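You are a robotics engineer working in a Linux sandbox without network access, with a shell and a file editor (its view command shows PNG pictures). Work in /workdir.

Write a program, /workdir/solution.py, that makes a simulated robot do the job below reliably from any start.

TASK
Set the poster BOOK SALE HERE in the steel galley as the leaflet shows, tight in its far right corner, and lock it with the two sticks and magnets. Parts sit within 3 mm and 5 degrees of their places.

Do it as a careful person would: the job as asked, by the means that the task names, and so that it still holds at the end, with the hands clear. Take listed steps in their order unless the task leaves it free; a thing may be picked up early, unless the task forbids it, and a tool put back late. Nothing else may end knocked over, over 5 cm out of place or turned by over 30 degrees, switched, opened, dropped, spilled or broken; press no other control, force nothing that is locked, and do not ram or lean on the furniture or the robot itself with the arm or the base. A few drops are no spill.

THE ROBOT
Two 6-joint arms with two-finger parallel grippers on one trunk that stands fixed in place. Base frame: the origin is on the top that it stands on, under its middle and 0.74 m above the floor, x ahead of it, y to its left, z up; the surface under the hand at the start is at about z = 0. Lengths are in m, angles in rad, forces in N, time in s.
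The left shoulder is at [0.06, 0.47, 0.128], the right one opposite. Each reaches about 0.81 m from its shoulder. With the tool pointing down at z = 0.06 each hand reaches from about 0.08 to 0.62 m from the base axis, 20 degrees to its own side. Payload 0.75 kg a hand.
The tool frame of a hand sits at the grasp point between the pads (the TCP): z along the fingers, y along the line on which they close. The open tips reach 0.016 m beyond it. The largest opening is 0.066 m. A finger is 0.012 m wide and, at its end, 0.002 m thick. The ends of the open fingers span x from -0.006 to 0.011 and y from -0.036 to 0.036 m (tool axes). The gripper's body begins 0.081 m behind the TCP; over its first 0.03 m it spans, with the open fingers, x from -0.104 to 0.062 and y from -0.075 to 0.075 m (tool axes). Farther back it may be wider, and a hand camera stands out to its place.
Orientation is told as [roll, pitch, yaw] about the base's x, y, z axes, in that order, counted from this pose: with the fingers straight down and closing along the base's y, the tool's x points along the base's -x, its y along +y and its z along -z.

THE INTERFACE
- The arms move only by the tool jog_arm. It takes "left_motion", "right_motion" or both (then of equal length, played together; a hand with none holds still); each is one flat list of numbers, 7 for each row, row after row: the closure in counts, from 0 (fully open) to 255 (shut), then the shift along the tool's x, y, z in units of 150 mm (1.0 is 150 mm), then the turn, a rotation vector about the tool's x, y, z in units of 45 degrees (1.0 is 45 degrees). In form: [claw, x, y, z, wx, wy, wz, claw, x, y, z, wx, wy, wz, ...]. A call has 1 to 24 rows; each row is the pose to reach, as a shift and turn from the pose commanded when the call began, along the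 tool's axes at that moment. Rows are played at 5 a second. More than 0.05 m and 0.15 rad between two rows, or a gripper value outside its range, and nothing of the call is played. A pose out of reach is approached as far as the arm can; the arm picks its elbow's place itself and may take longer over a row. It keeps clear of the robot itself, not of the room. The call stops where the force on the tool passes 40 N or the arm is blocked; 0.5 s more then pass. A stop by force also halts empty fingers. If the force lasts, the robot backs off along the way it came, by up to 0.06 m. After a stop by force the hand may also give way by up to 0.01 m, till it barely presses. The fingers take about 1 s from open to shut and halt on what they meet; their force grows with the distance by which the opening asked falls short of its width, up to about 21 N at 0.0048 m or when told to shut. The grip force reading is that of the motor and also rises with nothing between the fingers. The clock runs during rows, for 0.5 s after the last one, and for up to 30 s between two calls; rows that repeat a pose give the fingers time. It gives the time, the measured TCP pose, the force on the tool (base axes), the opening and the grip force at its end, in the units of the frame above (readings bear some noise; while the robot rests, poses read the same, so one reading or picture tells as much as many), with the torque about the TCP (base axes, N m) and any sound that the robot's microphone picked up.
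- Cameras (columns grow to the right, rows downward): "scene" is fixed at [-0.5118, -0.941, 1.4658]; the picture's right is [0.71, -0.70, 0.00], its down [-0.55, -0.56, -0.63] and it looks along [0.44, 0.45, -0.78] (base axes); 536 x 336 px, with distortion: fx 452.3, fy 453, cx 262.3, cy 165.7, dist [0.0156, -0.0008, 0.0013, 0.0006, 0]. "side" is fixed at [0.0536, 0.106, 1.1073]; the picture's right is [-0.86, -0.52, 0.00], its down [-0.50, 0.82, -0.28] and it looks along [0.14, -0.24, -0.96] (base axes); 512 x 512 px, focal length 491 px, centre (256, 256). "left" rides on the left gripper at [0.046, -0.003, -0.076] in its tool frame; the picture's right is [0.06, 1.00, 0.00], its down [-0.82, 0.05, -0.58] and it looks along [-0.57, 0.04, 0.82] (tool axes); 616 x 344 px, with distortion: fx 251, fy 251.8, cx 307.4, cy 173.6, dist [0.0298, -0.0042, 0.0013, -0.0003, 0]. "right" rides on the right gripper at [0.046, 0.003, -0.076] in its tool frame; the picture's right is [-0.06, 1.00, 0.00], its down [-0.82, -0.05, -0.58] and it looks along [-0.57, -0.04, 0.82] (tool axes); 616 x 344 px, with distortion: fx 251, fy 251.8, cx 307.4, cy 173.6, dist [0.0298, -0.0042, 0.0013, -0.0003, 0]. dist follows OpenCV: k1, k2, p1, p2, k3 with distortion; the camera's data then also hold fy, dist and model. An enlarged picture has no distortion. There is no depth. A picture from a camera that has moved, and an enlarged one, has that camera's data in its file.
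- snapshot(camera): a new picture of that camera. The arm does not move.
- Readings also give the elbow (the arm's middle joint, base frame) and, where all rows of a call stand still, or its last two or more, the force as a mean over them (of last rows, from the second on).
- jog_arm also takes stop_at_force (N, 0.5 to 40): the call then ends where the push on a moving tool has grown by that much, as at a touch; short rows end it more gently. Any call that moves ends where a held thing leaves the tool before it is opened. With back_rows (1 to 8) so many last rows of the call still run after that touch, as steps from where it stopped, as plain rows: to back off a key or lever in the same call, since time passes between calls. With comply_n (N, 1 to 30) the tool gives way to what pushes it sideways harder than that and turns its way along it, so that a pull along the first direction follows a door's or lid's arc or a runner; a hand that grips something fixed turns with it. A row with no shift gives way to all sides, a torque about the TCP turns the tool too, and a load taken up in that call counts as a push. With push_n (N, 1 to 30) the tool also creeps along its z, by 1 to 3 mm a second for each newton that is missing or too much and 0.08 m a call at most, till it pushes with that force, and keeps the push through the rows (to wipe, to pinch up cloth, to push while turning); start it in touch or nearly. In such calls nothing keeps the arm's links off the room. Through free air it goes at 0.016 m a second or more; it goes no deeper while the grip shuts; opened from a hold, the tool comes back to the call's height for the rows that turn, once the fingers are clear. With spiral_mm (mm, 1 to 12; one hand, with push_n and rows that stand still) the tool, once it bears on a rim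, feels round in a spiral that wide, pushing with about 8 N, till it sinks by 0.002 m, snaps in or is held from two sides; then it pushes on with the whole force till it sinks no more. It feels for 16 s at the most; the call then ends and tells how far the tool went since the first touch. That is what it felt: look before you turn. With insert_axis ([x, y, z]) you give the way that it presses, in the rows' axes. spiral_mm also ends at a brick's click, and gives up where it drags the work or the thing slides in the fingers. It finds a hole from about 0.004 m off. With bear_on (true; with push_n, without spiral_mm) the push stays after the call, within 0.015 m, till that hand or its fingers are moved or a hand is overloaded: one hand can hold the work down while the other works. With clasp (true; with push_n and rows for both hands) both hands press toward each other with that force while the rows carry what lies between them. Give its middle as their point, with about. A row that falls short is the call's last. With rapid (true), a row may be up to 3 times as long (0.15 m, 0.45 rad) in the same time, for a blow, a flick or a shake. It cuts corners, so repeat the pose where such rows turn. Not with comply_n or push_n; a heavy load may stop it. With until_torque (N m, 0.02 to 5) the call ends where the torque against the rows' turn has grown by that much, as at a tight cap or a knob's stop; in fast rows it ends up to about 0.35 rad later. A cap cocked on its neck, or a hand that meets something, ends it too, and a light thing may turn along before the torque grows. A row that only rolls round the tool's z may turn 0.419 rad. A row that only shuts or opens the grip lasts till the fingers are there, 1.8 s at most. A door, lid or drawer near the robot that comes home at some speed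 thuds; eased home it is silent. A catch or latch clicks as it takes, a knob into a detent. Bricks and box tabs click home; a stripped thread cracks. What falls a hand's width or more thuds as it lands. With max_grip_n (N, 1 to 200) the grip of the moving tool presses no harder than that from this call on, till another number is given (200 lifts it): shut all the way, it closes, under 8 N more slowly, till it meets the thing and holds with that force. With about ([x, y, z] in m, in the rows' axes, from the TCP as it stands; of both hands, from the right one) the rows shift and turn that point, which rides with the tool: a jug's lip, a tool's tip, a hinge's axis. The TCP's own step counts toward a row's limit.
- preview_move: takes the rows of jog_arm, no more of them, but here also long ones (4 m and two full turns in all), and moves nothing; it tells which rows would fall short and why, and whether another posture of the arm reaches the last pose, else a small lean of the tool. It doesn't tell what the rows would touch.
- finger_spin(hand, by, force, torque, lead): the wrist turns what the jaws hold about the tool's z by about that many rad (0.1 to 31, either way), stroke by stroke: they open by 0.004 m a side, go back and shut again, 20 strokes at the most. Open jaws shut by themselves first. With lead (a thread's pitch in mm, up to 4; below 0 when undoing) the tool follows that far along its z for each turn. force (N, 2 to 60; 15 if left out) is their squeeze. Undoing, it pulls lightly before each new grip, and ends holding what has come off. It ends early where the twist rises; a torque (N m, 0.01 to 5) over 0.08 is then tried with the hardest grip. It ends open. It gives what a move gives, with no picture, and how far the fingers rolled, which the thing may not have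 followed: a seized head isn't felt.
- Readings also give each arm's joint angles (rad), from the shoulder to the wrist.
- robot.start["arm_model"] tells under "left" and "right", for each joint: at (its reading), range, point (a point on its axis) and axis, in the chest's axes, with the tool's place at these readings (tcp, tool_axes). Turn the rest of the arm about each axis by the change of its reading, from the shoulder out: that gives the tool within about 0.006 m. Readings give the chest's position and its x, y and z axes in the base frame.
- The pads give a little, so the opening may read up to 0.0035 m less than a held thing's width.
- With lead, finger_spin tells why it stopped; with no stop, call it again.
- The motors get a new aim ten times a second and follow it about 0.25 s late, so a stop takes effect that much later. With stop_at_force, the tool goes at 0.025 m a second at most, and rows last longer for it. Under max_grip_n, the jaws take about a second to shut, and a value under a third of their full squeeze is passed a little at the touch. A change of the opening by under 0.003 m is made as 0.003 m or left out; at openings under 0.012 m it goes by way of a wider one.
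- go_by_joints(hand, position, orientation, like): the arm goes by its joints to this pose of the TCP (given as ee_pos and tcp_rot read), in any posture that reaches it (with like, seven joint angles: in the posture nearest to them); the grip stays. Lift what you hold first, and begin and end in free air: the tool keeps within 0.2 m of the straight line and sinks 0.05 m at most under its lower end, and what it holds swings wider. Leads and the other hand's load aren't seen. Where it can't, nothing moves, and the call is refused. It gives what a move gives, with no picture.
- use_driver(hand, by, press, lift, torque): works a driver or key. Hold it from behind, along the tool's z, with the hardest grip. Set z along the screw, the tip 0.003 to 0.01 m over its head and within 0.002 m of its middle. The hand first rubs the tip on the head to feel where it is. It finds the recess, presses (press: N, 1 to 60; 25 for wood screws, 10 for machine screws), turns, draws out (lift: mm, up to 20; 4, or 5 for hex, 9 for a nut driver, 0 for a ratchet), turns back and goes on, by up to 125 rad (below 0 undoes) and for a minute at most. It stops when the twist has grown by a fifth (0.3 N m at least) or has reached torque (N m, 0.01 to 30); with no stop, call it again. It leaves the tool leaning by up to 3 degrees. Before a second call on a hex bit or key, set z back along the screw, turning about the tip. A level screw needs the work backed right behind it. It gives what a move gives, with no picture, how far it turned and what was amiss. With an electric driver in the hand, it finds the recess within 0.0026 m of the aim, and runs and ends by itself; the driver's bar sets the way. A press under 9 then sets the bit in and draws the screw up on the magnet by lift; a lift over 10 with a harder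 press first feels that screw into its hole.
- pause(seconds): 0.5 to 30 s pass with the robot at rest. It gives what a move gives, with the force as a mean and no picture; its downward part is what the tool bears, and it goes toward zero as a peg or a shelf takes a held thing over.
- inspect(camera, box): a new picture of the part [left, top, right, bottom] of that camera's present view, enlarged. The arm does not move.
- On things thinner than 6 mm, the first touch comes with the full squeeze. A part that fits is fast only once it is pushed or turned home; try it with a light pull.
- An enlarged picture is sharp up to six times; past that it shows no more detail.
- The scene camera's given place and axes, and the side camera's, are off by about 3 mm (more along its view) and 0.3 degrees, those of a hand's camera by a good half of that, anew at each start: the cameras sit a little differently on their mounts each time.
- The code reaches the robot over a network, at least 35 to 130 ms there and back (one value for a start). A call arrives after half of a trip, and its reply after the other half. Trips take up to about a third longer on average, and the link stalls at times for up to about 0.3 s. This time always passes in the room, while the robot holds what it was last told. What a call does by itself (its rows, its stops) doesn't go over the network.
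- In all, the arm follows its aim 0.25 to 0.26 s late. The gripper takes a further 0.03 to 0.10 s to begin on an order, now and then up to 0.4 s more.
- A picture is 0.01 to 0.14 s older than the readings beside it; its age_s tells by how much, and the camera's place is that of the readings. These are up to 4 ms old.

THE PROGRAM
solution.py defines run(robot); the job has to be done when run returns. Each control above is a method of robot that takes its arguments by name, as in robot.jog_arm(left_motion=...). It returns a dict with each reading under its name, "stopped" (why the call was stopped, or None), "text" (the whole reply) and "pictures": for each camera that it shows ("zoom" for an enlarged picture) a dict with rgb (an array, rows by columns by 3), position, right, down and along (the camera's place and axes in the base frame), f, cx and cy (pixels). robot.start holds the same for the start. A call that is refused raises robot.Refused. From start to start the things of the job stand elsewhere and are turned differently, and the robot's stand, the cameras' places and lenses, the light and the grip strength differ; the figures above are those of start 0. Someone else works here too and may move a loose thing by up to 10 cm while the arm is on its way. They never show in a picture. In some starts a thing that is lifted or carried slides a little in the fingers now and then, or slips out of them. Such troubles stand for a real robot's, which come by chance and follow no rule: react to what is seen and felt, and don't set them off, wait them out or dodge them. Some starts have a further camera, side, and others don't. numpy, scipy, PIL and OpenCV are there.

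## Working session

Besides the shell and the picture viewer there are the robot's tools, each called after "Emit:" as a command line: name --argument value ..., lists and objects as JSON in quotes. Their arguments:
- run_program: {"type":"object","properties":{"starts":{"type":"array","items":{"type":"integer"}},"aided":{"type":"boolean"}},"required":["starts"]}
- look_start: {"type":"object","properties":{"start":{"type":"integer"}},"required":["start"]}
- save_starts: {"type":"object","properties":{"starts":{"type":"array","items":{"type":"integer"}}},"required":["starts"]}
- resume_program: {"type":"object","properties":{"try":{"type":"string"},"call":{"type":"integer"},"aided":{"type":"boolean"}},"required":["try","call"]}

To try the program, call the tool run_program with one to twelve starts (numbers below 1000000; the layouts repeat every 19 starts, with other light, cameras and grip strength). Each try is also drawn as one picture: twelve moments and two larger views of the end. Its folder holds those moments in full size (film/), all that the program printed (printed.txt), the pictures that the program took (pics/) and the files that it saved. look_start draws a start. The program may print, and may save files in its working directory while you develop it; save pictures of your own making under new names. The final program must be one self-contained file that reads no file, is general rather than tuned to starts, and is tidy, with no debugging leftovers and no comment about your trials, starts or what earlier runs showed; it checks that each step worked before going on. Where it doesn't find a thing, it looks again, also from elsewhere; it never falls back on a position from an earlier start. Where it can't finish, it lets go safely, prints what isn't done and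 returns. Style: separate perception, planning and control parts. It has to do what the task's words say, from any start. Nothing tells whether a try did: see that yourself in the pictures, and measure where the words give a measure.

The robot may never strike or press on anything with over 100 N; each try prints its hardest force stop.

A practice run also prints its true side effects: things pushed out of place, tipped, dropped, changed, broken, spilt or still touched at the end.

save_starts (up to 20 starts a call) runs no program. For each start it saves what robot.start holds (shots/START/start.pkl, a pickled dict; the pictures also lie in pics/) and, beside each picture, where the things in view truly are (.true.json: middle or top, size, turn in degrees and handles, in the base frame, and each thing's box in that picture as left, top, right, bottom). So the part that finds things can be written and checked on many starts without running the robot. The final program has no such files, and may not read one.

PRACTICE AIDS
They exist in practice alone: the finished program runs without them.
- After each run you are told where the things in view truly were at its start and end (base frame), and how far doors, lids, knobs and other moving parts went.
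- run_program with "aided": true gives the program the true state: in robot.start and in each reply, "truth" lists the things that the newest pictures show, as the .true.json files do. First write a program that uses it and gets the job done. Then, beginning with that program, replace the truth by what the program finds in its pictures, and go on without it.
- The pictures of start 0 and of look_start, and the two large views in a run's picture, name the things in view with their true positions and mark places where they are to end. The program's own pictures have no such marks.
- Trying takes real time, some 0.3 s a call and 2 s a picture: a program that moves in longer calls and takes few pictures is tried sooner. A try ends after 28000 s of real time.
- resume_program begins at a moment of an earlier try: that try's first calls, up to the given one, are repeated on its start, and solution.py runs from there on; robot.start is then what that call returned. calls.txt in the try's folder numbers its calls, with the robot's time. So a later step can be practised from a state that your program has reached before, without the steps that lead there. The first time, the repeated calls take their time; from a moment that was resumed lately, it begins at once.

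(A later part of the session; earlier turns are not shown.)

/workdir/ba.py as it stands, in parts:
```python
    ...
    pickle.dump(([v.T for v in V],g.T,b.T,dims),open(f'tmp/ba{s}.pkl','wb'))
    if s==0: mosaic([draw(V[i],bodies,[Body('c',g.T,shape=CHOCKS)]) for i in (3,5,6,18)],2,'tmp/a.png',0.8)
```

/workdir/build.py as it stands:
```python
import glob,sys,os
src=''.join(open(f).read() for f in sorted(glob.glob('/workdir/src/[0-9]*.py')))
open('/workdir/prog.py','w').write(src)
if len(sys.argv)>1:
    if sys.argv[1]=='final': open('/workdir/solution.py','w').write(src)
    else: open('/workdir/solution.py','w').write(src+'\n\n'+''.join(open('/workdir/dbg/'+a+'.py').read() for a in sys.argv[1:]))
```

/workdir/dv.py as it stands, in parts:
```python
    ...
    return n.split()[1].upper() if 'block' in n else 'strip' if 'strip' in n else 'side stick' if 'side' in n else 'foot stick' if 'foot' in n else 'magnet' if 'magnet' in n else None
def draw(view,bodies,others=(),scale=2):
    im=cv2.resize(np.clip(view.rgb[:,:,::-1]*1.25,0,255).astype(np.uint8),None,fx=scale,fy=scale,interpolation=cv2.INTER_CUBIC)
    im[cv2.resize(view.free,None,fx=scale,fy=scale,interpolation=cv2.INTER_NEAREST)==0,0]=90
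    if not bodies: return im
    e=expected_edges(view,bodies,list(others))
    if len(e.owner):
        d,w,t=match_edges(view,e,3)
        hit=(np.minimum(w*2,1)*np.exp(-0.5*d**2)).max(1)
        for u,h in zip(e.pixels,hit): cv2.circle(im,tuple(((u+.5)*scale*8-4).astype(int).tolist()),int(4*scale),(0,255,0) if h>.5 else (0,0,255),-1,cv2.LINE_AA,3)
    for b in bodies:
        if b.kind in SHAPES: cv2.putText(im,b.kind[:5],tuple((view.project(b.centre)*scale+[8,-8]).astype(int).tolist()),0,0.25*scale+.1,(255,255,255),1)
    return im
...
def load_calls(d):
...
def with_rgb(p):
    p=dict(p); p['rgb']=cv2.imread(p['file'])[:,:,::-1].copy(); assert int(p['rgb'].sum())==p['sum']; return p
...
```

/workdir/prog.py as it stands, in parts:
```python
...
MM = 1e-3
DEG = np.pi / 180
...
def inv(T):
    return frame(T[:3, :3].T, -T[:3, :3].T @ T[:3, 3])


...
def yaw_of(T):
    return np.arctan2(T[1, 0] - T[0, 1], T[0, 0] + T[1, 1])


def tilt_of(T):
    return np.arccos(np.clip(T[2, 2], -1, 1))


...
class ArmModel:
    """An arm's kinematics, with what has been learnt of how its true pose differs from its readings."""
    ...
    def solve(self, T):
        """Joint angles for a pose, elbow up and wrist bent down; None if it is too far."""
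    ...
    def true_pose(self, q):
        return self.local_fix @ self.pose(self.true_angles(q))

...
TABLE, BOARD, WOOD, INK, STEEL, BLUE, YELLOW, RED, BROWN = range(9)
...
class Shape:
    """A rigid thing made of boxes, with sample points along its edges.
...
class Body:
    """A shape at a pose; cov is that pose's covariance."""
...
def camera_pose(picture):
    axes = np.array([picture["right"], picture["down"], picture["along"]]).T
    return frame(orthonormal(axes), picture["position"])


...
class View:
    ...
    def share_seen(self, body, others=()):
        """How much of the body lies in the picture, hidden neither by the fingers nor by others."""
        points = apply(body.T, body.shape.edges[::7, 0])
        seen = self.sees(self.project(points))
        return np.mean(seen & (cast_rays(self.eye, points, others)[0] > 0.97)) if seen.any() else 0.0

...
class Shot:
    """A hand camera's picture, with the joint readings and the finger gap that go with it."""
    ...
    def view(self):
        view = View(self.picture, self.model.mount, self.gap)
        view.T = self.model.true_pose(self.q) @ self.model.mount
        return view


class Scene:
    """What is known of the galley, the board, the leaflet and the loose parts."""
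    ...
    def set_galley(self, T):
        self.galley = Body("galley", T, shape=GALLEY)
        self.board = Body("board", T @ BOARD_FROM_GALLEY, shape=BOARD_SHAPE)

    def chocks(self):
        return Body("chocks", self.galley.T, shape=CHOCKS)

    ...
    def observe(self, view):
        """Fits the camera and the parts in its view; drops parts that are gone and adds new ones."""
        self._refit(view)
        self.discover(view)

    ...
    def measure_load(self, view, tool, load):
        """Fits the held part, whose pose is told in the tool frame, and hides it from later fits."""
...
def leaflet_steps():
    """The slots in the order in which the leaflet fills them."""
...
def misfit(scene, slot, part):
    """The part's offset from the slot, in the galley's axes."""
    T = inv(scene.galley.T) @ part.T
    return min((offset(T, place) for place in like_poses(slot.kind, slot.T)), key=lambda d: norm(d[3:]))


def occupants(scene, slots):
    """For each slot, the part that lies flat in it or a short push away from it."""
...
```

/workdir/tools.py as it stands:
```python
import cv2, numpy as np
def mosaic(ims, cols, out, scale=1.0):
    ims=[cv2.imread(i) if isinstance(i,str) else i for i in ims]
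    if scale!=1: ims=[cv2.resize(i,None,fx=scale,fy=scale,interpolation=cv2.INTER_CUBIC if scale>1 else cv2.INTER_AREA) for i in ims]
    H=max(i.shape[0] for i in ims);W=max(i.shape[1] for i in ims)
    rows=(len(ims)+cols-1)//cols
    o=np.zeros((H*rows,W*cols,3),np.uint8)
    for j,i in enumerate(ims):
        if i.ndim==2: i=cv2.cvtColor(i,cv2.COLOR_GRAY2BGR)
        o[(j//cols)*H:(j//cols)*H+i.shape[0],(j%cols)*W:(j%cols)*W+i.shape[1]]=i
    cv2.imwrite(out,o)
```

View /workdir/runs/009_start4/film.png

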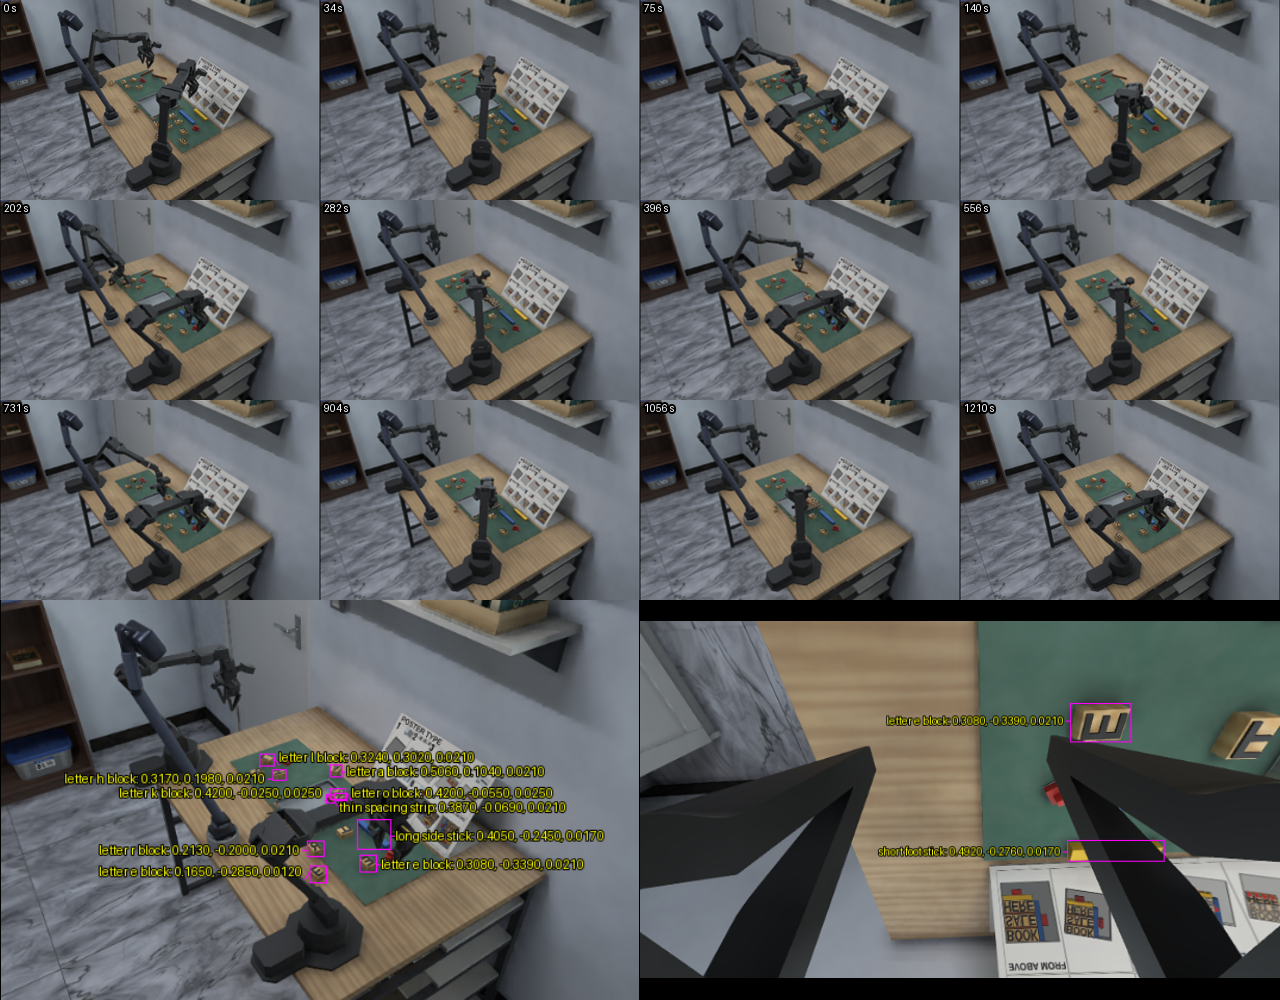

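```bash
cd /workdir; cat >> dv.py <<'EOF'
def load_looks(d):
    start,calls=load_calls(d); pics=[p for c in calls if isinstance(c[2],dict) for p in c[2]['pictures'].values()]
    f=open(d+'/looks.pkl','rb'); L={}
    while True:
        try: l=pickle.load(f)
        except EOFError: break
        if l['pic']<len(pics): l['picture']=pics[l['pic']]; l['start']=start; L[l['pic']+1]=l
    return L
def unpack(t):
    b=Body(t[0],t[1],t[2]); b.belief=t[3]; b.score=t[4]; return b
def restore(l):
    sc=Scene(); sc.set_galley(l['galley']); sc.board.T=l['board']; sc.parts=[unpack(t) for t in l['parts']]
    sc.leaflet=[Body('leaflet',T,shape=Shape(TABLE,[b/MM])) for T,b in l['leaflet']]
    m=ArmModel(l['hand'],l['start']); m.errors=l['errors']; m.mount=l['mount']; m.read_mount=l['read_mount']
    pic=with_rgb(l['picture']); q=m.solve(camera_pose(pic)@inv(m.read_mount))
    return sc,Shot(pic,m,q,l['gap']),l['load'] and unpack(l['load'])
def redo(l):
    sc,shot,load=restore(l); v=shot.view(); tool=shot.model.true_pose(shot.q); extra=[]
    if load: 
        free=v.free.copy(); sc.measure_load(v,tool,load)
    sc.observe(v)
    if load: v.free=free; extra=[Body(load.kind,v.T@inv(shot.model.mount)@load.T)]
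    return sc,v,extra
def desc(p): return '%s(%s y%.0f t%.0f s%.2f b%.1f)'%(p.kind,' '.join('%.0f'%v for v in p.centre*1e3),yaw_of(p.T)/DEG,tilt_of(p.T)/DEG,p.score,p.belief)
def occ(sc): return ' '.join('%s %.1f %.1f %.1f s%.2f;'%(k.kind[:4],*misfit(sc,k,p)[:2]*1e3,misfit(sc,k,p)[5]/DEG,p.score) for k,p in occupants(sc,leaflet_steps()).items())
EOF
cat > see.py <<'EOF'
# see.py rundir n[:x0,y0,x1,y1] ...   env RAW=1 adds the raw crop, S=scale, C=cols
from dv import *
L=load_looks(glob.glob('runs/'+sys.argv[1])[0]); ims=[]; S=float(os.environ.get('S',1.5))
for a in sys.argv[2:]:
    n,*c=a.split(':'); sc,v,extra=redo(L[int(n)]); print(n,occ(sc))
    sc_=int(np.ceil(S)); 
    for bodies in ([[]] if os.environ.get('RAW') else [])+([] if os.environ.get('RAW')=='only' else [[sc.galley,sc.board]+[p for p in sc.parts if v.share_seen(p)>0.05]+extra]):
        im=draw(v,bodies,[sc.chocks()],sc_,tint=not c)
        if c: x0,y0,x1,y1=[int(u)*sc_ for u in c[0].split(',')]; im=im[y0:y1,x0:x1]
        im=cv2.resize(im,None,fx=S/sc_,fy=S/sc_,interpolation=cv2.INTER_AREA); cv2.putText(im,n,(4,16),0,.6,(255,255,0),2); ims.append(im)
mosaic(ims,int(os.environ.get('C',2)),'tmp/a.png')
EOF
sed -i 's/def draw(view,bodies,others=(),scale=2):/def draw(view,bodies,others=(),scale=2,tint=True):/; s/^    im\[cv2.resize(view.free/    if tint: im[cv2.resize(view.free/; s/int(4\*scale)/int(5+1.5*scale)/' dv.py
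S=4 RAW=1 python see.py 009_start3 30:200,0,430,130 34:200,0,430,130 36:200,0,430,130
```

```text
30 
34 B 0.8 1.1 -0.2 s0.66;
36 B 0.1 0.8 -0.0 s0.65;
```

View /workdir/tmp/a.png

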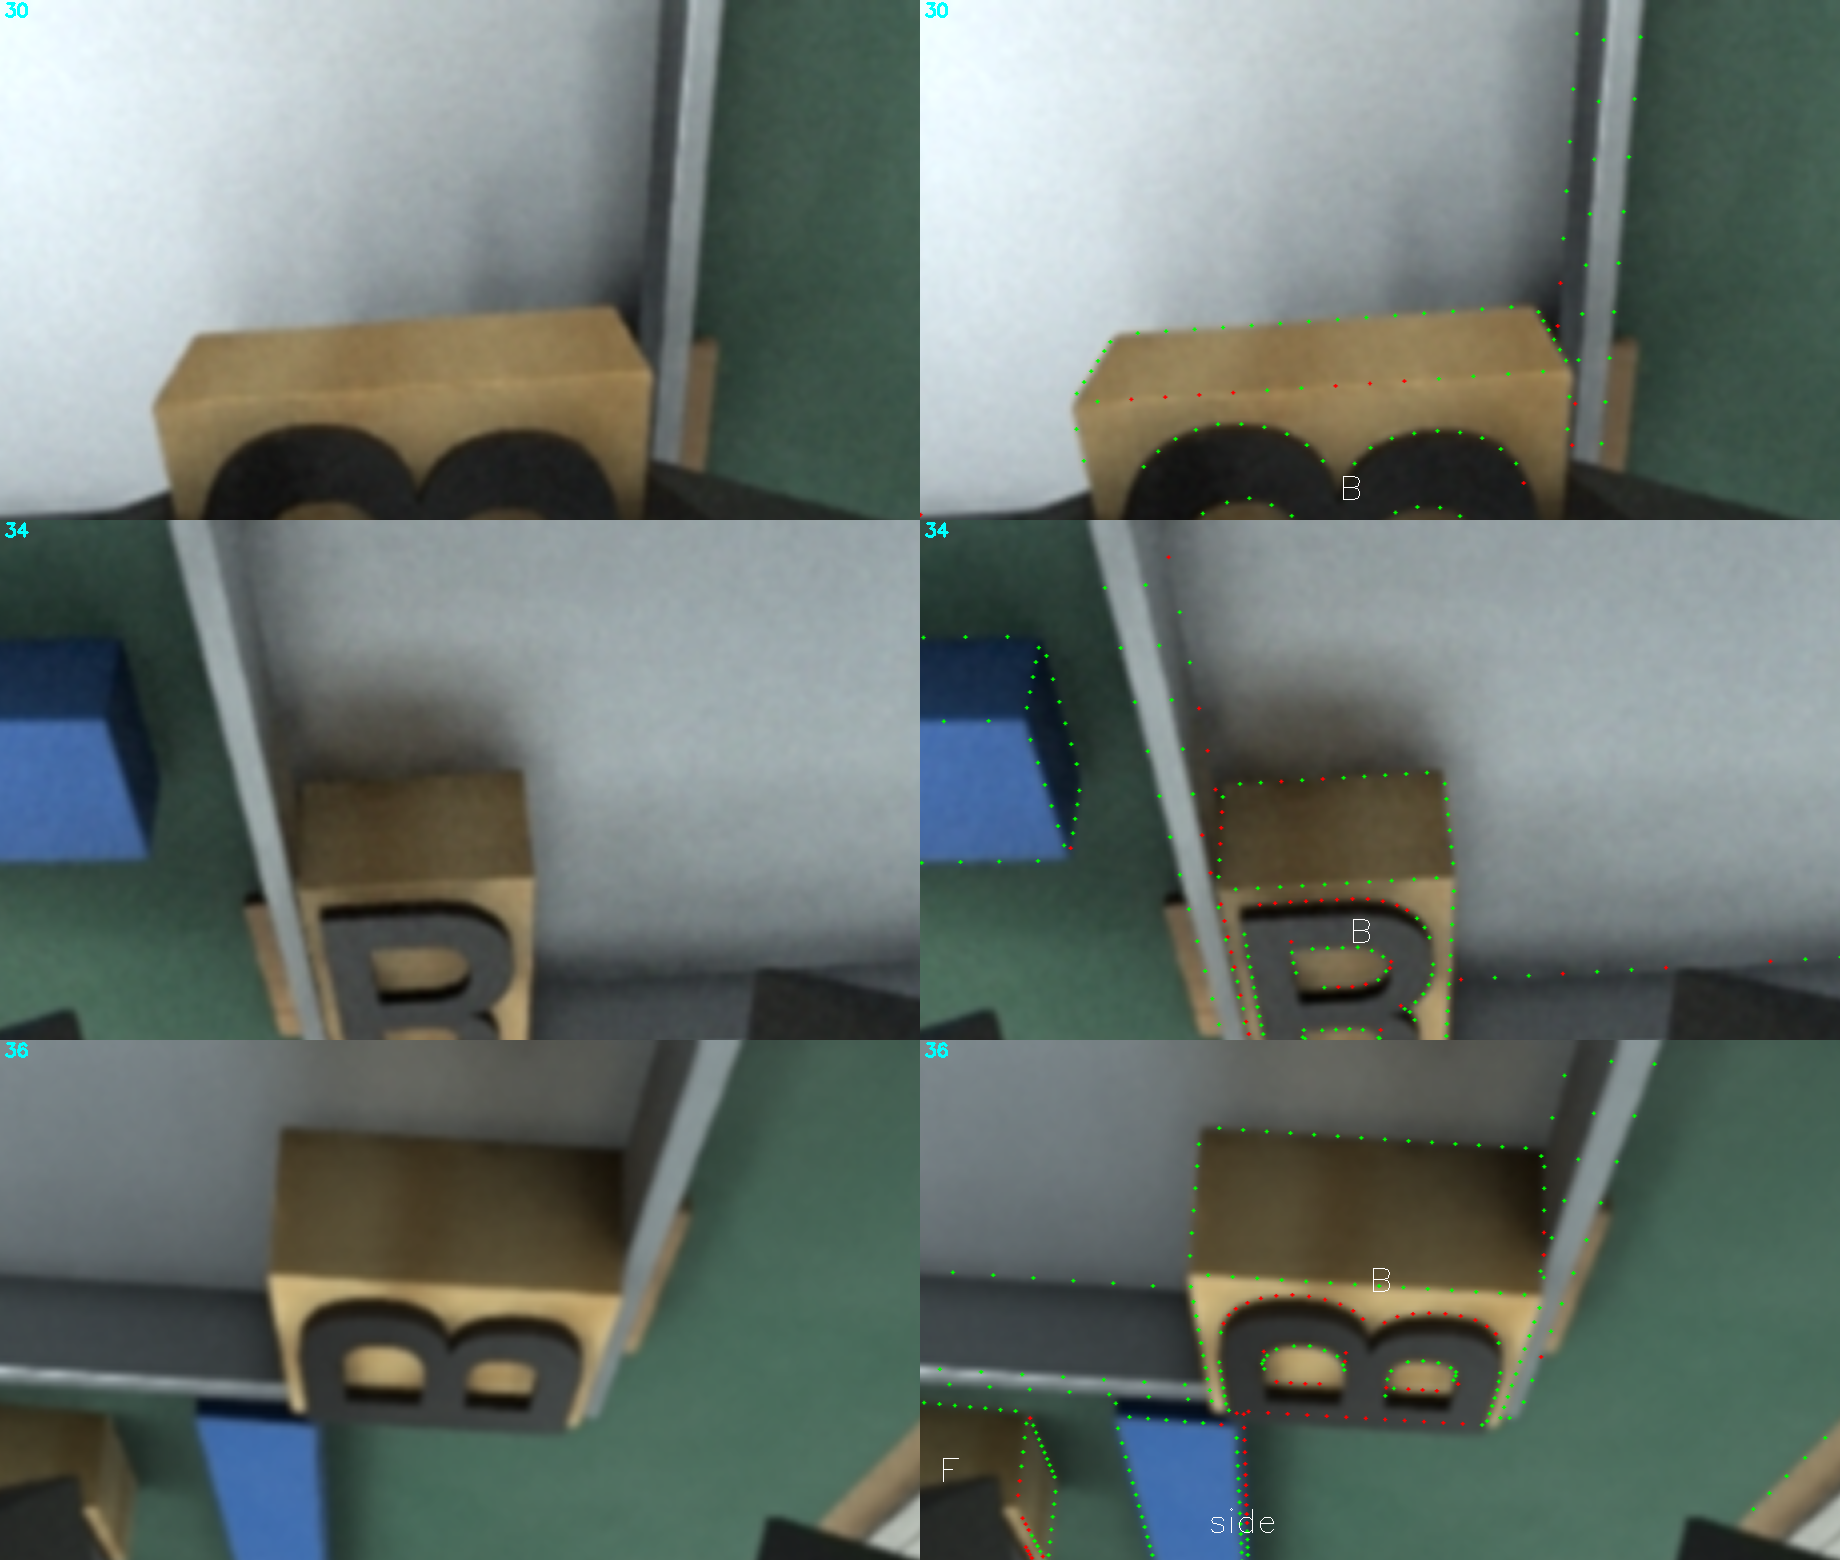

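```bash
cd /workdir; cat > lg.sh <<'EOF'
#!/bin/bash
# lg.sh run from to : condensed log
grep -v "follow\|grip" runs/$1/log.txt | sed 's/ cpu [0-9.]*//; s/ t[0-9]*\]/]/; s/letter //; s/  */ /g' | awk -v a=$2 -v b=$3 '{n=substr($2,2)+0; if(n>=a&&n<=b)print}' | cut -c1-${4:-230}
EOF
chmod +x lg.sh; ./lg.sh 009_start4 28 75 200
```

```text
[60 p28] galley [ 441.4 -122.7 13. ] H(316 205 20 y78 t0 s0.81 b0.0) P(253 253 21 y-87 t0 s0.89 b0.0) strip(517 244 12 y132 t11 s0.93 b0.2) strip(465 346 18 y7 t2 s0.84 b0.0) magnet(379 261 22 y103 t0
[60 p28] plan 1 (B) of BOOK FETCH right cost 0.8 B(264 -393 21 y9 t0 s0.86 b0.0) w 42 gap 66 lean -0
[63 p29] look r fix [-2.4 0.9 -1.4] 0.3 |
[63 p29] plan 1 (B) of BOOK FETCH right cost 0.0 B(263 -395 20 y9 t0 s0.95 b0.0) w 42 gap 66 lean -0
[70 p30] look r fix [1.6 2.9 0.7] 0.3 load [-0.2 -0.1 0.5] [-0.9 0.1 -0.1] s0.65 |
[77 p31] look r fix [1.7 2.4 0.2] 0.3 | B -12.6 0.3 -0.2 s0.83;
[77 p31] plan 1 (B) of BOOK PUSH right cost 1.8 [1. 0. 0.] gap 0 lean 26 ['B']
[79 p32] look r fix [-0.7 1.6 -0.7] 0.3 | B -12.0 0.4 -0.1 s0.73;
[79 p32] plan 1 (B) of BOOK PUSH right cost 1.0 [1. 0. 0.] gap 0 lean 26 ['B']
[87 p33] look r fix [-0.7 1.8 -0.7] 0.3 | B 0.8 0.7 0.3 s0.76;
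[87 p33] plan 2 (O) of BOOK FETCH right cost 0.8 O(336 -247 21 y-87 t0 s0.81 b0.0) w 42 gap 66 lean 7
[89 p34] look r fix [ 1.3 1.2 -0.4] 0.2 | B 0.8 0.7 0.3 s0.76;
[89 p34] plan 2 (O) of BOOK FETCH right cost 0.0 O(336 -248 21 y-88 t0 s0.97 b0.0) w 42 gap 66 lean 7
[96 p35] look r fix [-0.1 -0.5 -0.2] 0.1 load [-0.1 -0.2 0.3] [ 0.2 0.2 -0. ] s0.73 | B 0.2 1.0 0.2 s0.96;
[103 p36] look r fix [-0.3 -0.4 -0.3] 0.2 | B 0.0 0.5 0.4 s0.95; O -11.3 1.6 0.4 s0.89;
[103 p36] plan 2 (O) of BOOK PUSH right cost 0.8 [1. 0. 0.] gap 16 lean 26 ['O']
[105 p37] look r fix [-0.8 1.5 -0.7] 0.2 | B 0.3 -0.2 -0.2 s0.56; O -10.8 1.1 0.5 s0.86;
[105 p37] plan 2 (O) of BOOK PUSH right cost 0.0 [1. 0. 0.] gap 16 lean 26 ['O']
[112 p38] look r fix [-1.1 1.8 -0.3] 0.2 | B 0.6 0.0 -0.1 s0.59; O 0.5 1.6 0.1 s0.88;
[112 p38] plan 2 (O) of BOOK PUSH left cost 2.1 [ 0. -1. 0.] gap 17 lean 30 ['O']
[115 p39] look l fix [ 0.4 0.8 -0.5] 0.1 | B 0.0 -0.4 0.3 s0.68; O 0.1 1.5 -0.1 s0.76;
[115 p39] plan 2 (O) of BOOK PUSH left cost 1.1 [ 0. -1. 0.] gap 17 lean 30 ['O']
[123 p40] look l fix [ 0.6 0.7 -0.7] 0.1 | B 0.0 -0.7 0.2 s0.79; O 0.0 -0.3 -0.2 s0.84;
[123 p40] plan 3 (O) of BOOK FETCH left cost 2.7 O(168 369 11 y-53 t0 s0.87 b0.0) w 42 gap 66 lean -28
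[125 p41] look l fix [-1. 1.4 -0.2] 0.2 | B 0.0 -0.7 0.2 s0.79; O 0.0 -0.3 -0.2 s0.84;
[125 p41] plan 3 (O) of BOOK FETCH left cost 2.0 O(168 369 12 y-53 t0 s0.97 b0.0) w 42 gap 66 lean -28
[131 p42] look l fix [ 0.1 -0.7 0.1] 0.1 load [ 0.3 -0.1 -0.5] [-0.1 0.3 0.2] s0.89 | B 0.2 0.2 0.4 s0.93; O 0.1 0.1 0.0 s0.92;
[140 p43] look l fix [ 0.4 -0.2 -0. ] 0.1 | B 0.3 0.4 0.2 s0.94; O 0.2 0.4 0.1 s0.95; O -12.8 0.6 0.1 s0.98;
[140 p43] plan 3 (O) of BOOK PUSH right cost 0.8 [1. 0. 0.] gap 16 lean 26 ['O']
[143 p44] look r fix [-0.8 1.4 -0.9] 0.1 | B 0.4 -0.5 0.8 s0.45; O 0.4 -0.3 -0.2 s0.80; O -12.3 0.0 0.4 s0.83;
[143 p44] plan 3 (O) of BOOK PUSH right cost 0.0 [1. 0. 0.] gap 16 lean 26 ['O']
[149 p45] look r fix [-0.8 1.7 -0.8] 0.2 | B 0.5 -0.6 0.8 s0.65; O 0.6 -0.2 -0.8 s0.81; O 0.6 0.3 0.2 s0.86;
[149 p45] plan 4 (K) of BOOK FETCH left cost 1.7 K(246 319 20 y173 t0 s0.91 b0.0) w 42 gap 57 lean 28
[153 p46] look l fix [ 0.6 0.7 -0.7] 0.2 | B 0.5 -0.6 0.8 s0.65; O 0.6 -0.2 -0.8 s0.81; O 0.6 0.3 0.2 s0.86;
[153 p46] plan 4 (K) of BOOK FETCH left cost 1.0 K(245 320 21 y173 t0 s0.74 b0.0) w 42 gap 58 lean 28
[159 p47] look l fix [-0. 0.9 -0.2] 0.2 load [ 1.1 -0.2 -0.5] [-1. 0.9 -0. ] s0.49 | B 0.5 -0.6 0.8 s0.65; O 0.6 -0.2 -0.8 s0.81; O 0.6 0.3 0.2 s0.86;
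[166 p48] look l fix [ 0.7 0.9 -0.9] 0.1 | B 0.2 -0.9 0.8 s0.78; O 0.1 -0.5 -0.0 s0.80; O 0.1 -0.1 0.1 s0.81; K -13.3 0.3 0.4 s0.77;
[166 p48] plan 4 (K) of BOOK PUSH right cost 0.8 [1. 0. 0.] gap 16 lean 26 ['K']
[169 p49] look r fix [-1. 1.2 -0.6] 0.1 | B 0.2 -0.9 1.0 s0.40; O 0.2 -0.4 -1.2 s0.38; O 0.5 -0.4 -0.2 s0.79; K -12.8 0.1 0.6 s0.84;
[169 p49] plan 4 (K) of BOOK PUSH right cost 0.0 [1. 0. 0.] gap 16 lean 26 ['K']
[175 p50] look r fix [-0.8 1.4 -0.7] 0.1 | B 0.1 -0.8 0.8 s0.53; O 0.4 -0.8 -1.6 s0.70; O 0.5 -0.4 0.6 s0.79; K 0.6 0.2 0.0 s0.89;
[175 p50] plan the strip after BOOK FETCH left cost 2.2 strip(465 346 18 y7 t2 s0.84 b0.0) w 8 gap 32 lean 35
[178 p51] look l fix [ 0.2 1.6 -0.8] 0.2 | B 0.1 -0.8 0.8 s0.53; O 0.4 -0.8 -1.6 s0.70; O 0.5 -0.4 0.6 s0.79; K 0.6 0.2 0.0 s0.89;
[178 p51] plan the strip after BOOK FETCH left cost 1.5 strip(466 345 17 y8 t2 s0.93 b2.0) w 8 gap 32 lean 35
[185 p52] look l fix [ 0.9 0.9 -1.1] 0.3 load [11.9 -0.4 -9.7] [-0. -3.6 0.3] s0.92 | B 0.4 -0.9 0.2 s0.64; O 0.4 -0.6 -1.0 s0.68; O 0.4 -0.3 0.4 s0.79; K 0.6 0.2 -0.1 s0.89;
[187 p53] look l fix [ 0.7 1. -1.2] 0.4 load [11.5 -0.1 -7.9] [ 0.2 -3.4 0.5] s0.82 | B 0.3 -0.7 -0.2 s0.67; O 0.4 -0.5 -0.6 s0.75; O 0.4 -0.3 0.1 s0.86; K 0.6 0.2 -0.1 s0.89;
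[189 p54] look l fix [ 0.7 0.7 -0.5] 0.3 load [ 4.3 0. -2.5] [ 0.2 -1.9 0.3] s0.83 | B 0.3 -0.6 -0.0 s0.69; O 0.4 -0.5 -0.5 s0.74; O 0.4 -0.3 0.2 s0.84; K 0.6 0.2 -0.1 s0.89;
[197 p54] RECOVER "something is in the hand's way"
[200 p55] look l fix [ 0.7 1. -0.5] 0.3 load [-25.1 0.2 17.3] [ 0.1 -10.6 -1.5] s0.88 | B 0.3 -0.5 0.2 s0.66; O 0.4 -0.3 -0.5 s0.75; O 0.5 -0.2 0.1 s0.78; K 0.6 0.2 -0.1 s0.89;
[203 p56] look l fix [ 1.1 0.7 -0.4] 0.5 load [-1.9 0. 1.2] [ 0. 0.3 -0.1] s0.86 | B 0.3 -0.5 0.2 s0.66; O 0.8 -0.5 -0.7 s0.80; O 0.9 -0.4 -0.1 s0.83; K 1.1 -0.0 -0.0 s0.89;
[211 p57] look l fix [ 0.7 1.2 -0.2] 0.3 | O 0.6 -0.4 -0.7 s0.83; O 0.5 -0.1 -0.1 s0.85; K 1.1 -0.0 -0.0 s0.89; stri -14.5 -0.1 -0.2 s0.91;
[211 p57] plan the strip after BOOK PUSH right cost 0.8 [1. 0. 0.] gap 60 lean 26 ['strip']
[214 p58] look r fix [-0.8 1.3 -1. ] 0.1 | O 0.7 -0.3 -1.1 s0.76; O 0.8 -0.2 -0.2 s0.77; K 1.0 0.3 -0.0 s0.76; stri -14.5 -0.4 -0.6 s0.50;
[214 p58] plan the strip after BOOK PUSH right cost 0.0 [1. 0. 0.] gap 60 lean 26 ['strip']
[220 p59] look r fix [-0.6 1.7 -0.6] 0.1 | B 1.0 -0.6 0.8 s0.76; O 0.9 -0.3 -0.7 s0.89; O 1.1 -0.0 -0.3 s0.87; K 1.1 0.4 -0.1 s0.79;
[220 p59] plan the strip after BOOK FETCH right cost 0.8 strip(377 -76 45 y-88 t9 s0.62 b3.5) w 8 gap 30 lean 7
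[222 p60] look r fix [1.6 2.6 0.3] 0.4 GONE strip(377 -76 44 y-88 t9 s0.00 b3.5) | B 0.2 -0.7 0.6 s0.60; O 0.3 -0.2 -0.8 s0.73; O 0.3 0.0 -0.2 s0.76; K 1.1 0.4 -0.1 s0.79;
[224 p61] look r fix [-0.5 2.2 0.3] 0.2 NEW strip(395 -65 25 y-89 t2 s0.93 b0.0) | B 0.2 -0.3 0.1 s0.61; O 0.3 -0.2 -0.6 s0.75; O 0.2 0.0 -0.1 s0.73; K 0.4 0.4 0.1 s0.67;
[224 p61] plan the strip after BOOK RELAY left cost 8.2 strip(518 244 15 y132 t11 s0.78 b0.8) w 8 gap 32 lean 14
[227 p62] look l fix [0.9 2. 0.8] 0.1 | B 0.2 -0.3 0.1 s0.61; O 0.3 -0.2 -0.6 s0.75; O 0.2 0.0 -0.1 s0.73; K 0.4 0.4 0.1 s0.67;
[227 p62] plan the strip after BOOK RELAY left cost 7.4 strip(516 243 15 y132 t11 s0.91 b2.2) w 8 gap 32 lean 14
[234 p63] look l fix [-0.1 1. -0.9] 0.2 load [-1. -0.1 -1.3] [-0.2 0.7 -0.5] s0.90 | B 0.2 -0.3 0.1 s0.61; O 0.3 -0.6 -0.7 s0.76; O 0.2 -0.4 0.2 s0.76; K 0.1 0.2 -0.1 s0.74;
[243 p64] look l fix [-0.2 0.7 -0.5] 0.1 GONE E(167 -281 12 y-174 t0 s0.45 b0.0) | B 0.2 -0.3 0.1 s0.61; O 0.3 -1.0 -0.1 s0.83; O 0.2 -0.6 0.2 s0.72; K 0.2 -0.0 0.2 s0.76;
[246 p65] look r fix [-1.9 -0.7 -0. ] 0.3 NEW E(167 -281 13 y-174 t0 s0.98 b0.0) | B 0.2 -0.3 0.1 s0.61; O 0.3 -1.0 -0.1 s0.83; O 0.2 -0.6 0.2 s0.72; K 0.2 -0.0 0.2 s0.76;
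[246 p65] plan the strip after BOOK FETCH right cost 0.8 strip(279 -27 21 y90 t0 s0.98 b2.2) w 8 gap 32 lean 7
[248 p66] look r fix [-0.7 -1. -0.9] 0.1 | B 0.2 -0.3 0.1 s0.61; O 0.3 -1.0 -0.1 s0.83; O 0.0 0.9 -0.4 s0.66; K 0.0 1.3 0.2 s0.85;
[248 p66] plan the strip after BOOK FETCH right cost 0.1 strip(279 -27 21 y90 t0 s0.98 b2.2) w 8 gap 32 lean 7
[254 p67] look r fix [-0.2 -0.6 -0.1] 0.3 load [ 1.9 -0.2 1.4] [-0.2 -1. -0.1] s0.90 | B 0.2 -0.3 0.1 s0.61; O 0.2 -0.1 -0.2 s0.82; O 0.3 0.2 -0.6 s0.76; K 0.0 1.3 0.2 s0.85;
[261 p68] look r fix [-0.6 -0.9 0.3] 0.1 | O 0.1 -0.3 -0.2 s0.79; O 0.1 0.0 -0.4 s0.88; K 0.3 0.6 0.1 s0.80; stri -16.2 0.3 -0.3 s0.99;
[261 p68] plan the strip after BOOK PUSH right cost 0.8 [1. 0. 0.] gap 60 lean 26 ['strip']
[263 p69] look r fix [-2.2 1.6 -0.8] 0.2 | O -0.3 -0.1 -0.3 s0.83; O -0.4 0.2 -0.3 s0.84; K -0.4 0.6 0.1 s0.82; stri -17.0 0.3 -0.4 s0.76;
[263 p69] plan the strip after BOOK PUSH right cost 0.0 [1. 0. 0.] gap 60 lean 26 ['strip']
[269 p70] look r fix [-1.5 1.5 -0.6] 0.1 | O 0.3 -0.3 -0.5 s0.84; O 0.4 -0.1 -0.3 s0.86; K 0.5 0.3 -0.2 s0.83; stri -8.1 0.1 -0.4 s0.60;
[269 p70] plan the strip after BOOK PUSH right cost 0.1 [1. 0. 0.] gap 60 lean 26 ['strip']
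[275 p71] look r fix [-1.1 1.5 -0.6] 0.2 | O 0.9 -0.2 -0.3 s0.86; O 1.0 -0.1 -0.3 s0.84; K 1.0 0.3 -0.3 s0.83; stri -7.6 0.0 -0.4 s0.64;
[275 p71] plan the strip after BOOK PUSH right cost 0.1 [1. 0. 0.] gap 60 lean 26 ['strip']
[281 p72] look r fix [-0.9 1.6 -0.7] 0.2 | O 1.3 -0.3 -0.4 s0.86; O 1.4 -0.1 -0.3 s0.84; K 1.5 0.2 -0.1 s0.83; stri -7.1 0.0 -0.4 s0.56;
[281 p72] plan the strip after BOOK PUSH right cost 0.1 [1. 0. 0.] gap 60 lean 26 ['strip']
[287 p73] look r fix [-0.3 1.5 -0.8] 0.2 | O 1.6 -0.3 -0.3 s0.86; O 1.7 -0.1 -0.4 s0.88; K 1.9 0.3 -0.2 s0.82; stri -6.8 0.0 -0.3 s0.72;
[287 p73] plan the strip after BOOK PUSH right cost 0.1 [1. 0. 0.] gap 60 lean 26 ['strip']
[293 p74] look r fix [-0.1 1.7 -0.9] 0.2 | O 1.8 -0.2 -0.5 s0.84; O 2.0 -0.1 -0.4 s0.85; K 2.1 0.3 -0.3 s0.81; stri -6.5 0.0 -0.3 s0.61;
[293 p74] plan the strip after BOOK PUSH right cost 0.1 [1. 0. 0.] gap 60 lean 26 ['strip']
[301 p75] look r fix [ 0. 1.6 -0.8] 0.2 | O 2.0 -0.3 -0.5 s0.87; O 2.1 -0.0 -0.5 s0.86; K 2.2 0.3 -0.2 s0.82; stri -6.5 0.0 -0.4 s0.65;
[301 p75] plan the strip after BOOK PUSH right cost 0.1 [1. 0. 0.] gap 60 lean 26 ['strip']
```

```bash
cd /workdir; grep -n "RECOVER\|GONE\|NEW" runs/009_start0/log.txt | cut -c1-220 | head -24; grep -B4 "RECOVER" runs/009_start[034]/log.txt | grep -v missed | cut -c1-150 | grep -B1 RECOVER | head -30
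```

```text
86:[107 p38 t166]   look r fix [-1.7 -0.2 -1.3] 0.3 cpu 0.2  GONE B(413 -169 25 y-90 t0 s0.44 b0.0) NEW B(414 -170 23 y-90 t2 s0.56 b0.0) | B 2.4 -0.7 0.2 s0.56; O 0.8 0.3 -0.1 s0.84;
103:[121 p40 t194] RECOVER "something is in the hand's way"
106:[124 p41 t197]   look l fix [-1.8  0.6 -1.5] 0.4 cpu 0.2 load [-7.3 -0.   0.9] [-0.2 31.1  0.3] s0.54 GONE O(412 -139 25 y-90 t0 s0.30 b0.0) | B 4.2 -0.9 -0.1 s0.89;
111:[130 p43 t210]   look l fix [-0.1 -0.7 -0.4] 0.6 cpu 0.3 load [-6.7  0.1  2.7] [ 0.2 -2.2 -0. ] s0.46 GONE B(413 -169 24 y-89 t0 s0.40 b0.0) |
117:[135 p43 t218] RECOVER "something is in the hand's way"
138:[160 p49 t270]   look r fix [-1.3  0.7  1. ] 0.2 cpu 0.2  NEW B(411 -169 27 y-90 t3 s0.78 b0.0) | B -0.4 0.2 -0.2 s0.78; O -20.2 7.9 2.4 s0.29;
140:[162 p50 t274]   look r fix [-0.3 -0.2  0.1] 0.1 cpu 0.4  GONE O(391 -104 25 y-89 t0 s0.33 b0.0) | B -0.1 -0.2 0.1 s0.78;
142:[164 p51 t277]   look r fix [-1.6  0.9  0.1] 0.1 cpu 0.2  NEW O(415 -139 21 y-91 t7 s0.82 b0.0) | B 0.0 -0.1 -0.0 s0.63;
144:[166 p52 t279]   look r fix [-1.2  0.8  0.3] 0.2 cpu 0.2  NEW O(392 -106 30 y-91 t42 s0.62 b0.0) | B -0.7 -0.3 -0.2 s0.82; O 0.6 -0.3 0.5 s0.85;
314:[314 p80 t546] RECOVER 'the grasp missed'
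327:[325 p82 t564] RECOVER 'the grasp missed'
340:[336 p84 t582] RECOVER 'the grasp missed'
354:[348 p86 t601] RECOVER 'the grasp missed'
363:[355 p87 t611] RECOVER 'the grasp missed'
375:[365 p89 t627] RECOVER 'the grasp missed'
384:[372 p90 t637] RECOVER 'the grasp missed'
396:[382 p92 t654] RECOVER 'the grasp missed'
409:[393 p93 t673] RECOVER 'the grasp missed'
421:[403 p95 t691] RECOVER 'the grasp missed'
433:[413 p96 t710] RECOVER 'the grasp missed'
445:[423 p98 t728] RECOVER 'the grasp missed'
458:[434 p100 t747] RECOVER 'the grasp missed'
471:[445 p102 t766] RECOVER 'the grasp missed'
483:[455 p103 t808] RECOVER 'the grasp missed'
runs/009_start0/log.txt-[121 p40 t194]    follow l [-0.2  0.9 -7.9] to [ 396.3 -112.4   24.5] miss [ 0.5 -1.1  5.8] rot 0.7  gap 41.0
runs/009_start0/log.txt:[121 p40 t194] RECOVER "something is in the hand's way"
--
runs/009_start0/log.txt-[135 p43 t218]    follow l [-3.5  1.3 -7.7] to [272.4 -62.2  16.5] miss [ 3.8 -1.5  7.9] rot 1.2  gap 41.0
runs/009_start0/log.txt:[135 p43 t218] RECOVER "something is in the hand's way"
--
runs/009_start3/log.txt-[259 p86 t621]    follow l [  0.3  -2.1 -11.8] to [212.  396.9  17. ] miss [-0.5  2.2 11.7] rot 0.2  gap 66.0
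runs/009_start3/log.txt:[259 p86 t621] RECOVER "something is in the hand's way"
--
runs/009_start3/log.txt-[269 p88 t634]    follow l [  4.7  -6.  -12.1] to [212.7 402.4  40.1] miss [-5.2  6.8 11.8] rot 1.6  gap 66.0
runs/009_start3/log.txt:[269 p88 t634] RECOVER "something is in the hand's way"
--
runs/009_start3/log.txt-[276 p89 t645]    follow l [ 16.3 -17.7 -30.5] to [214.3 402.5  41.6] miss [-17.4  18.2  30.5] rot 4.3  gap 66.0
runs/009_start3/log.txt:[276 p89 t645] RECOVER "something is in the hand's way"
--
runs/009_start4/log.txt-[197 p54 t328]    follow l [ -1.8   1.9 -10.8] to [377.2 -90.5  20.4] miss [ 1.7 -1.9 10.9] rot 1.2  gap 6.8
runs/009_start4/log.txt:[197 p54 t328] RECOVER "something is in the hand's way"
--
runs/009_start4/log.txt-[314 p77 t546]    follow r [-1.5 -0.5 -8.4] to [387.2 -63.4  21.5] miss [1.7 0.7 8.4] rot 0.9  gap 13.3
runs/009_start4/log.txt:[314 p77 t546] RECOVER "something is in the hand's way"
--
runs/009_start4/log.txt-[378 p87 t666]    follow r [-1.9 -1.1 -8.5] to [387.  -63.1  21.5] miss [1.9 1.  8.5] rot 0.9  gap 13.7
runs/009_start4/log.txt:[378 p87 t666] RECOVER "something is in the hand's way"
--
runs/009_start4/log.txt-[515 p113 t905]    follow r [-0.2 -0.2 -6.3] to [ 361.9 -108.    24. ] miss [0.3 0.4 6.3] rot 0.4  gap 36.6
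runs/009_start4/log.txt:[515 p113 t905] RECOVER "something is in the hand's way"
--
runs/009_start4/log.txt-[578 p125 t1004]    follow r [ 0.6 -0.5 -5.4] to [ 364.8 -108.    23.9] miss [-0.3  1.   5.4] rot 0.5  gap 36.4
runs/009_start4/log.txt:[578 p125 t1004] RECOVER "something is in the hand's way"
--
```

```bash
cd /workdir; ls; wc -l src/*
```

```text
ba.py
base.py
build.py
dbg
dev1.py
dv.py
kin.py
lg.sh
old
pics
prog.py
runs
see.py
shots
solution.py
src
start0
t1.py
t2.py
t3.py
tmp
tools.py
  182 src/1_geometry.py
   44 src/2_glyphs.py
  128 src/3_shapes.py
  460 src/4_vision.py
  236 src/5_scene.py
  400 src/6_planning.py
  167 src/7_control.py
  291 src/8_job.py
 1908 total
```

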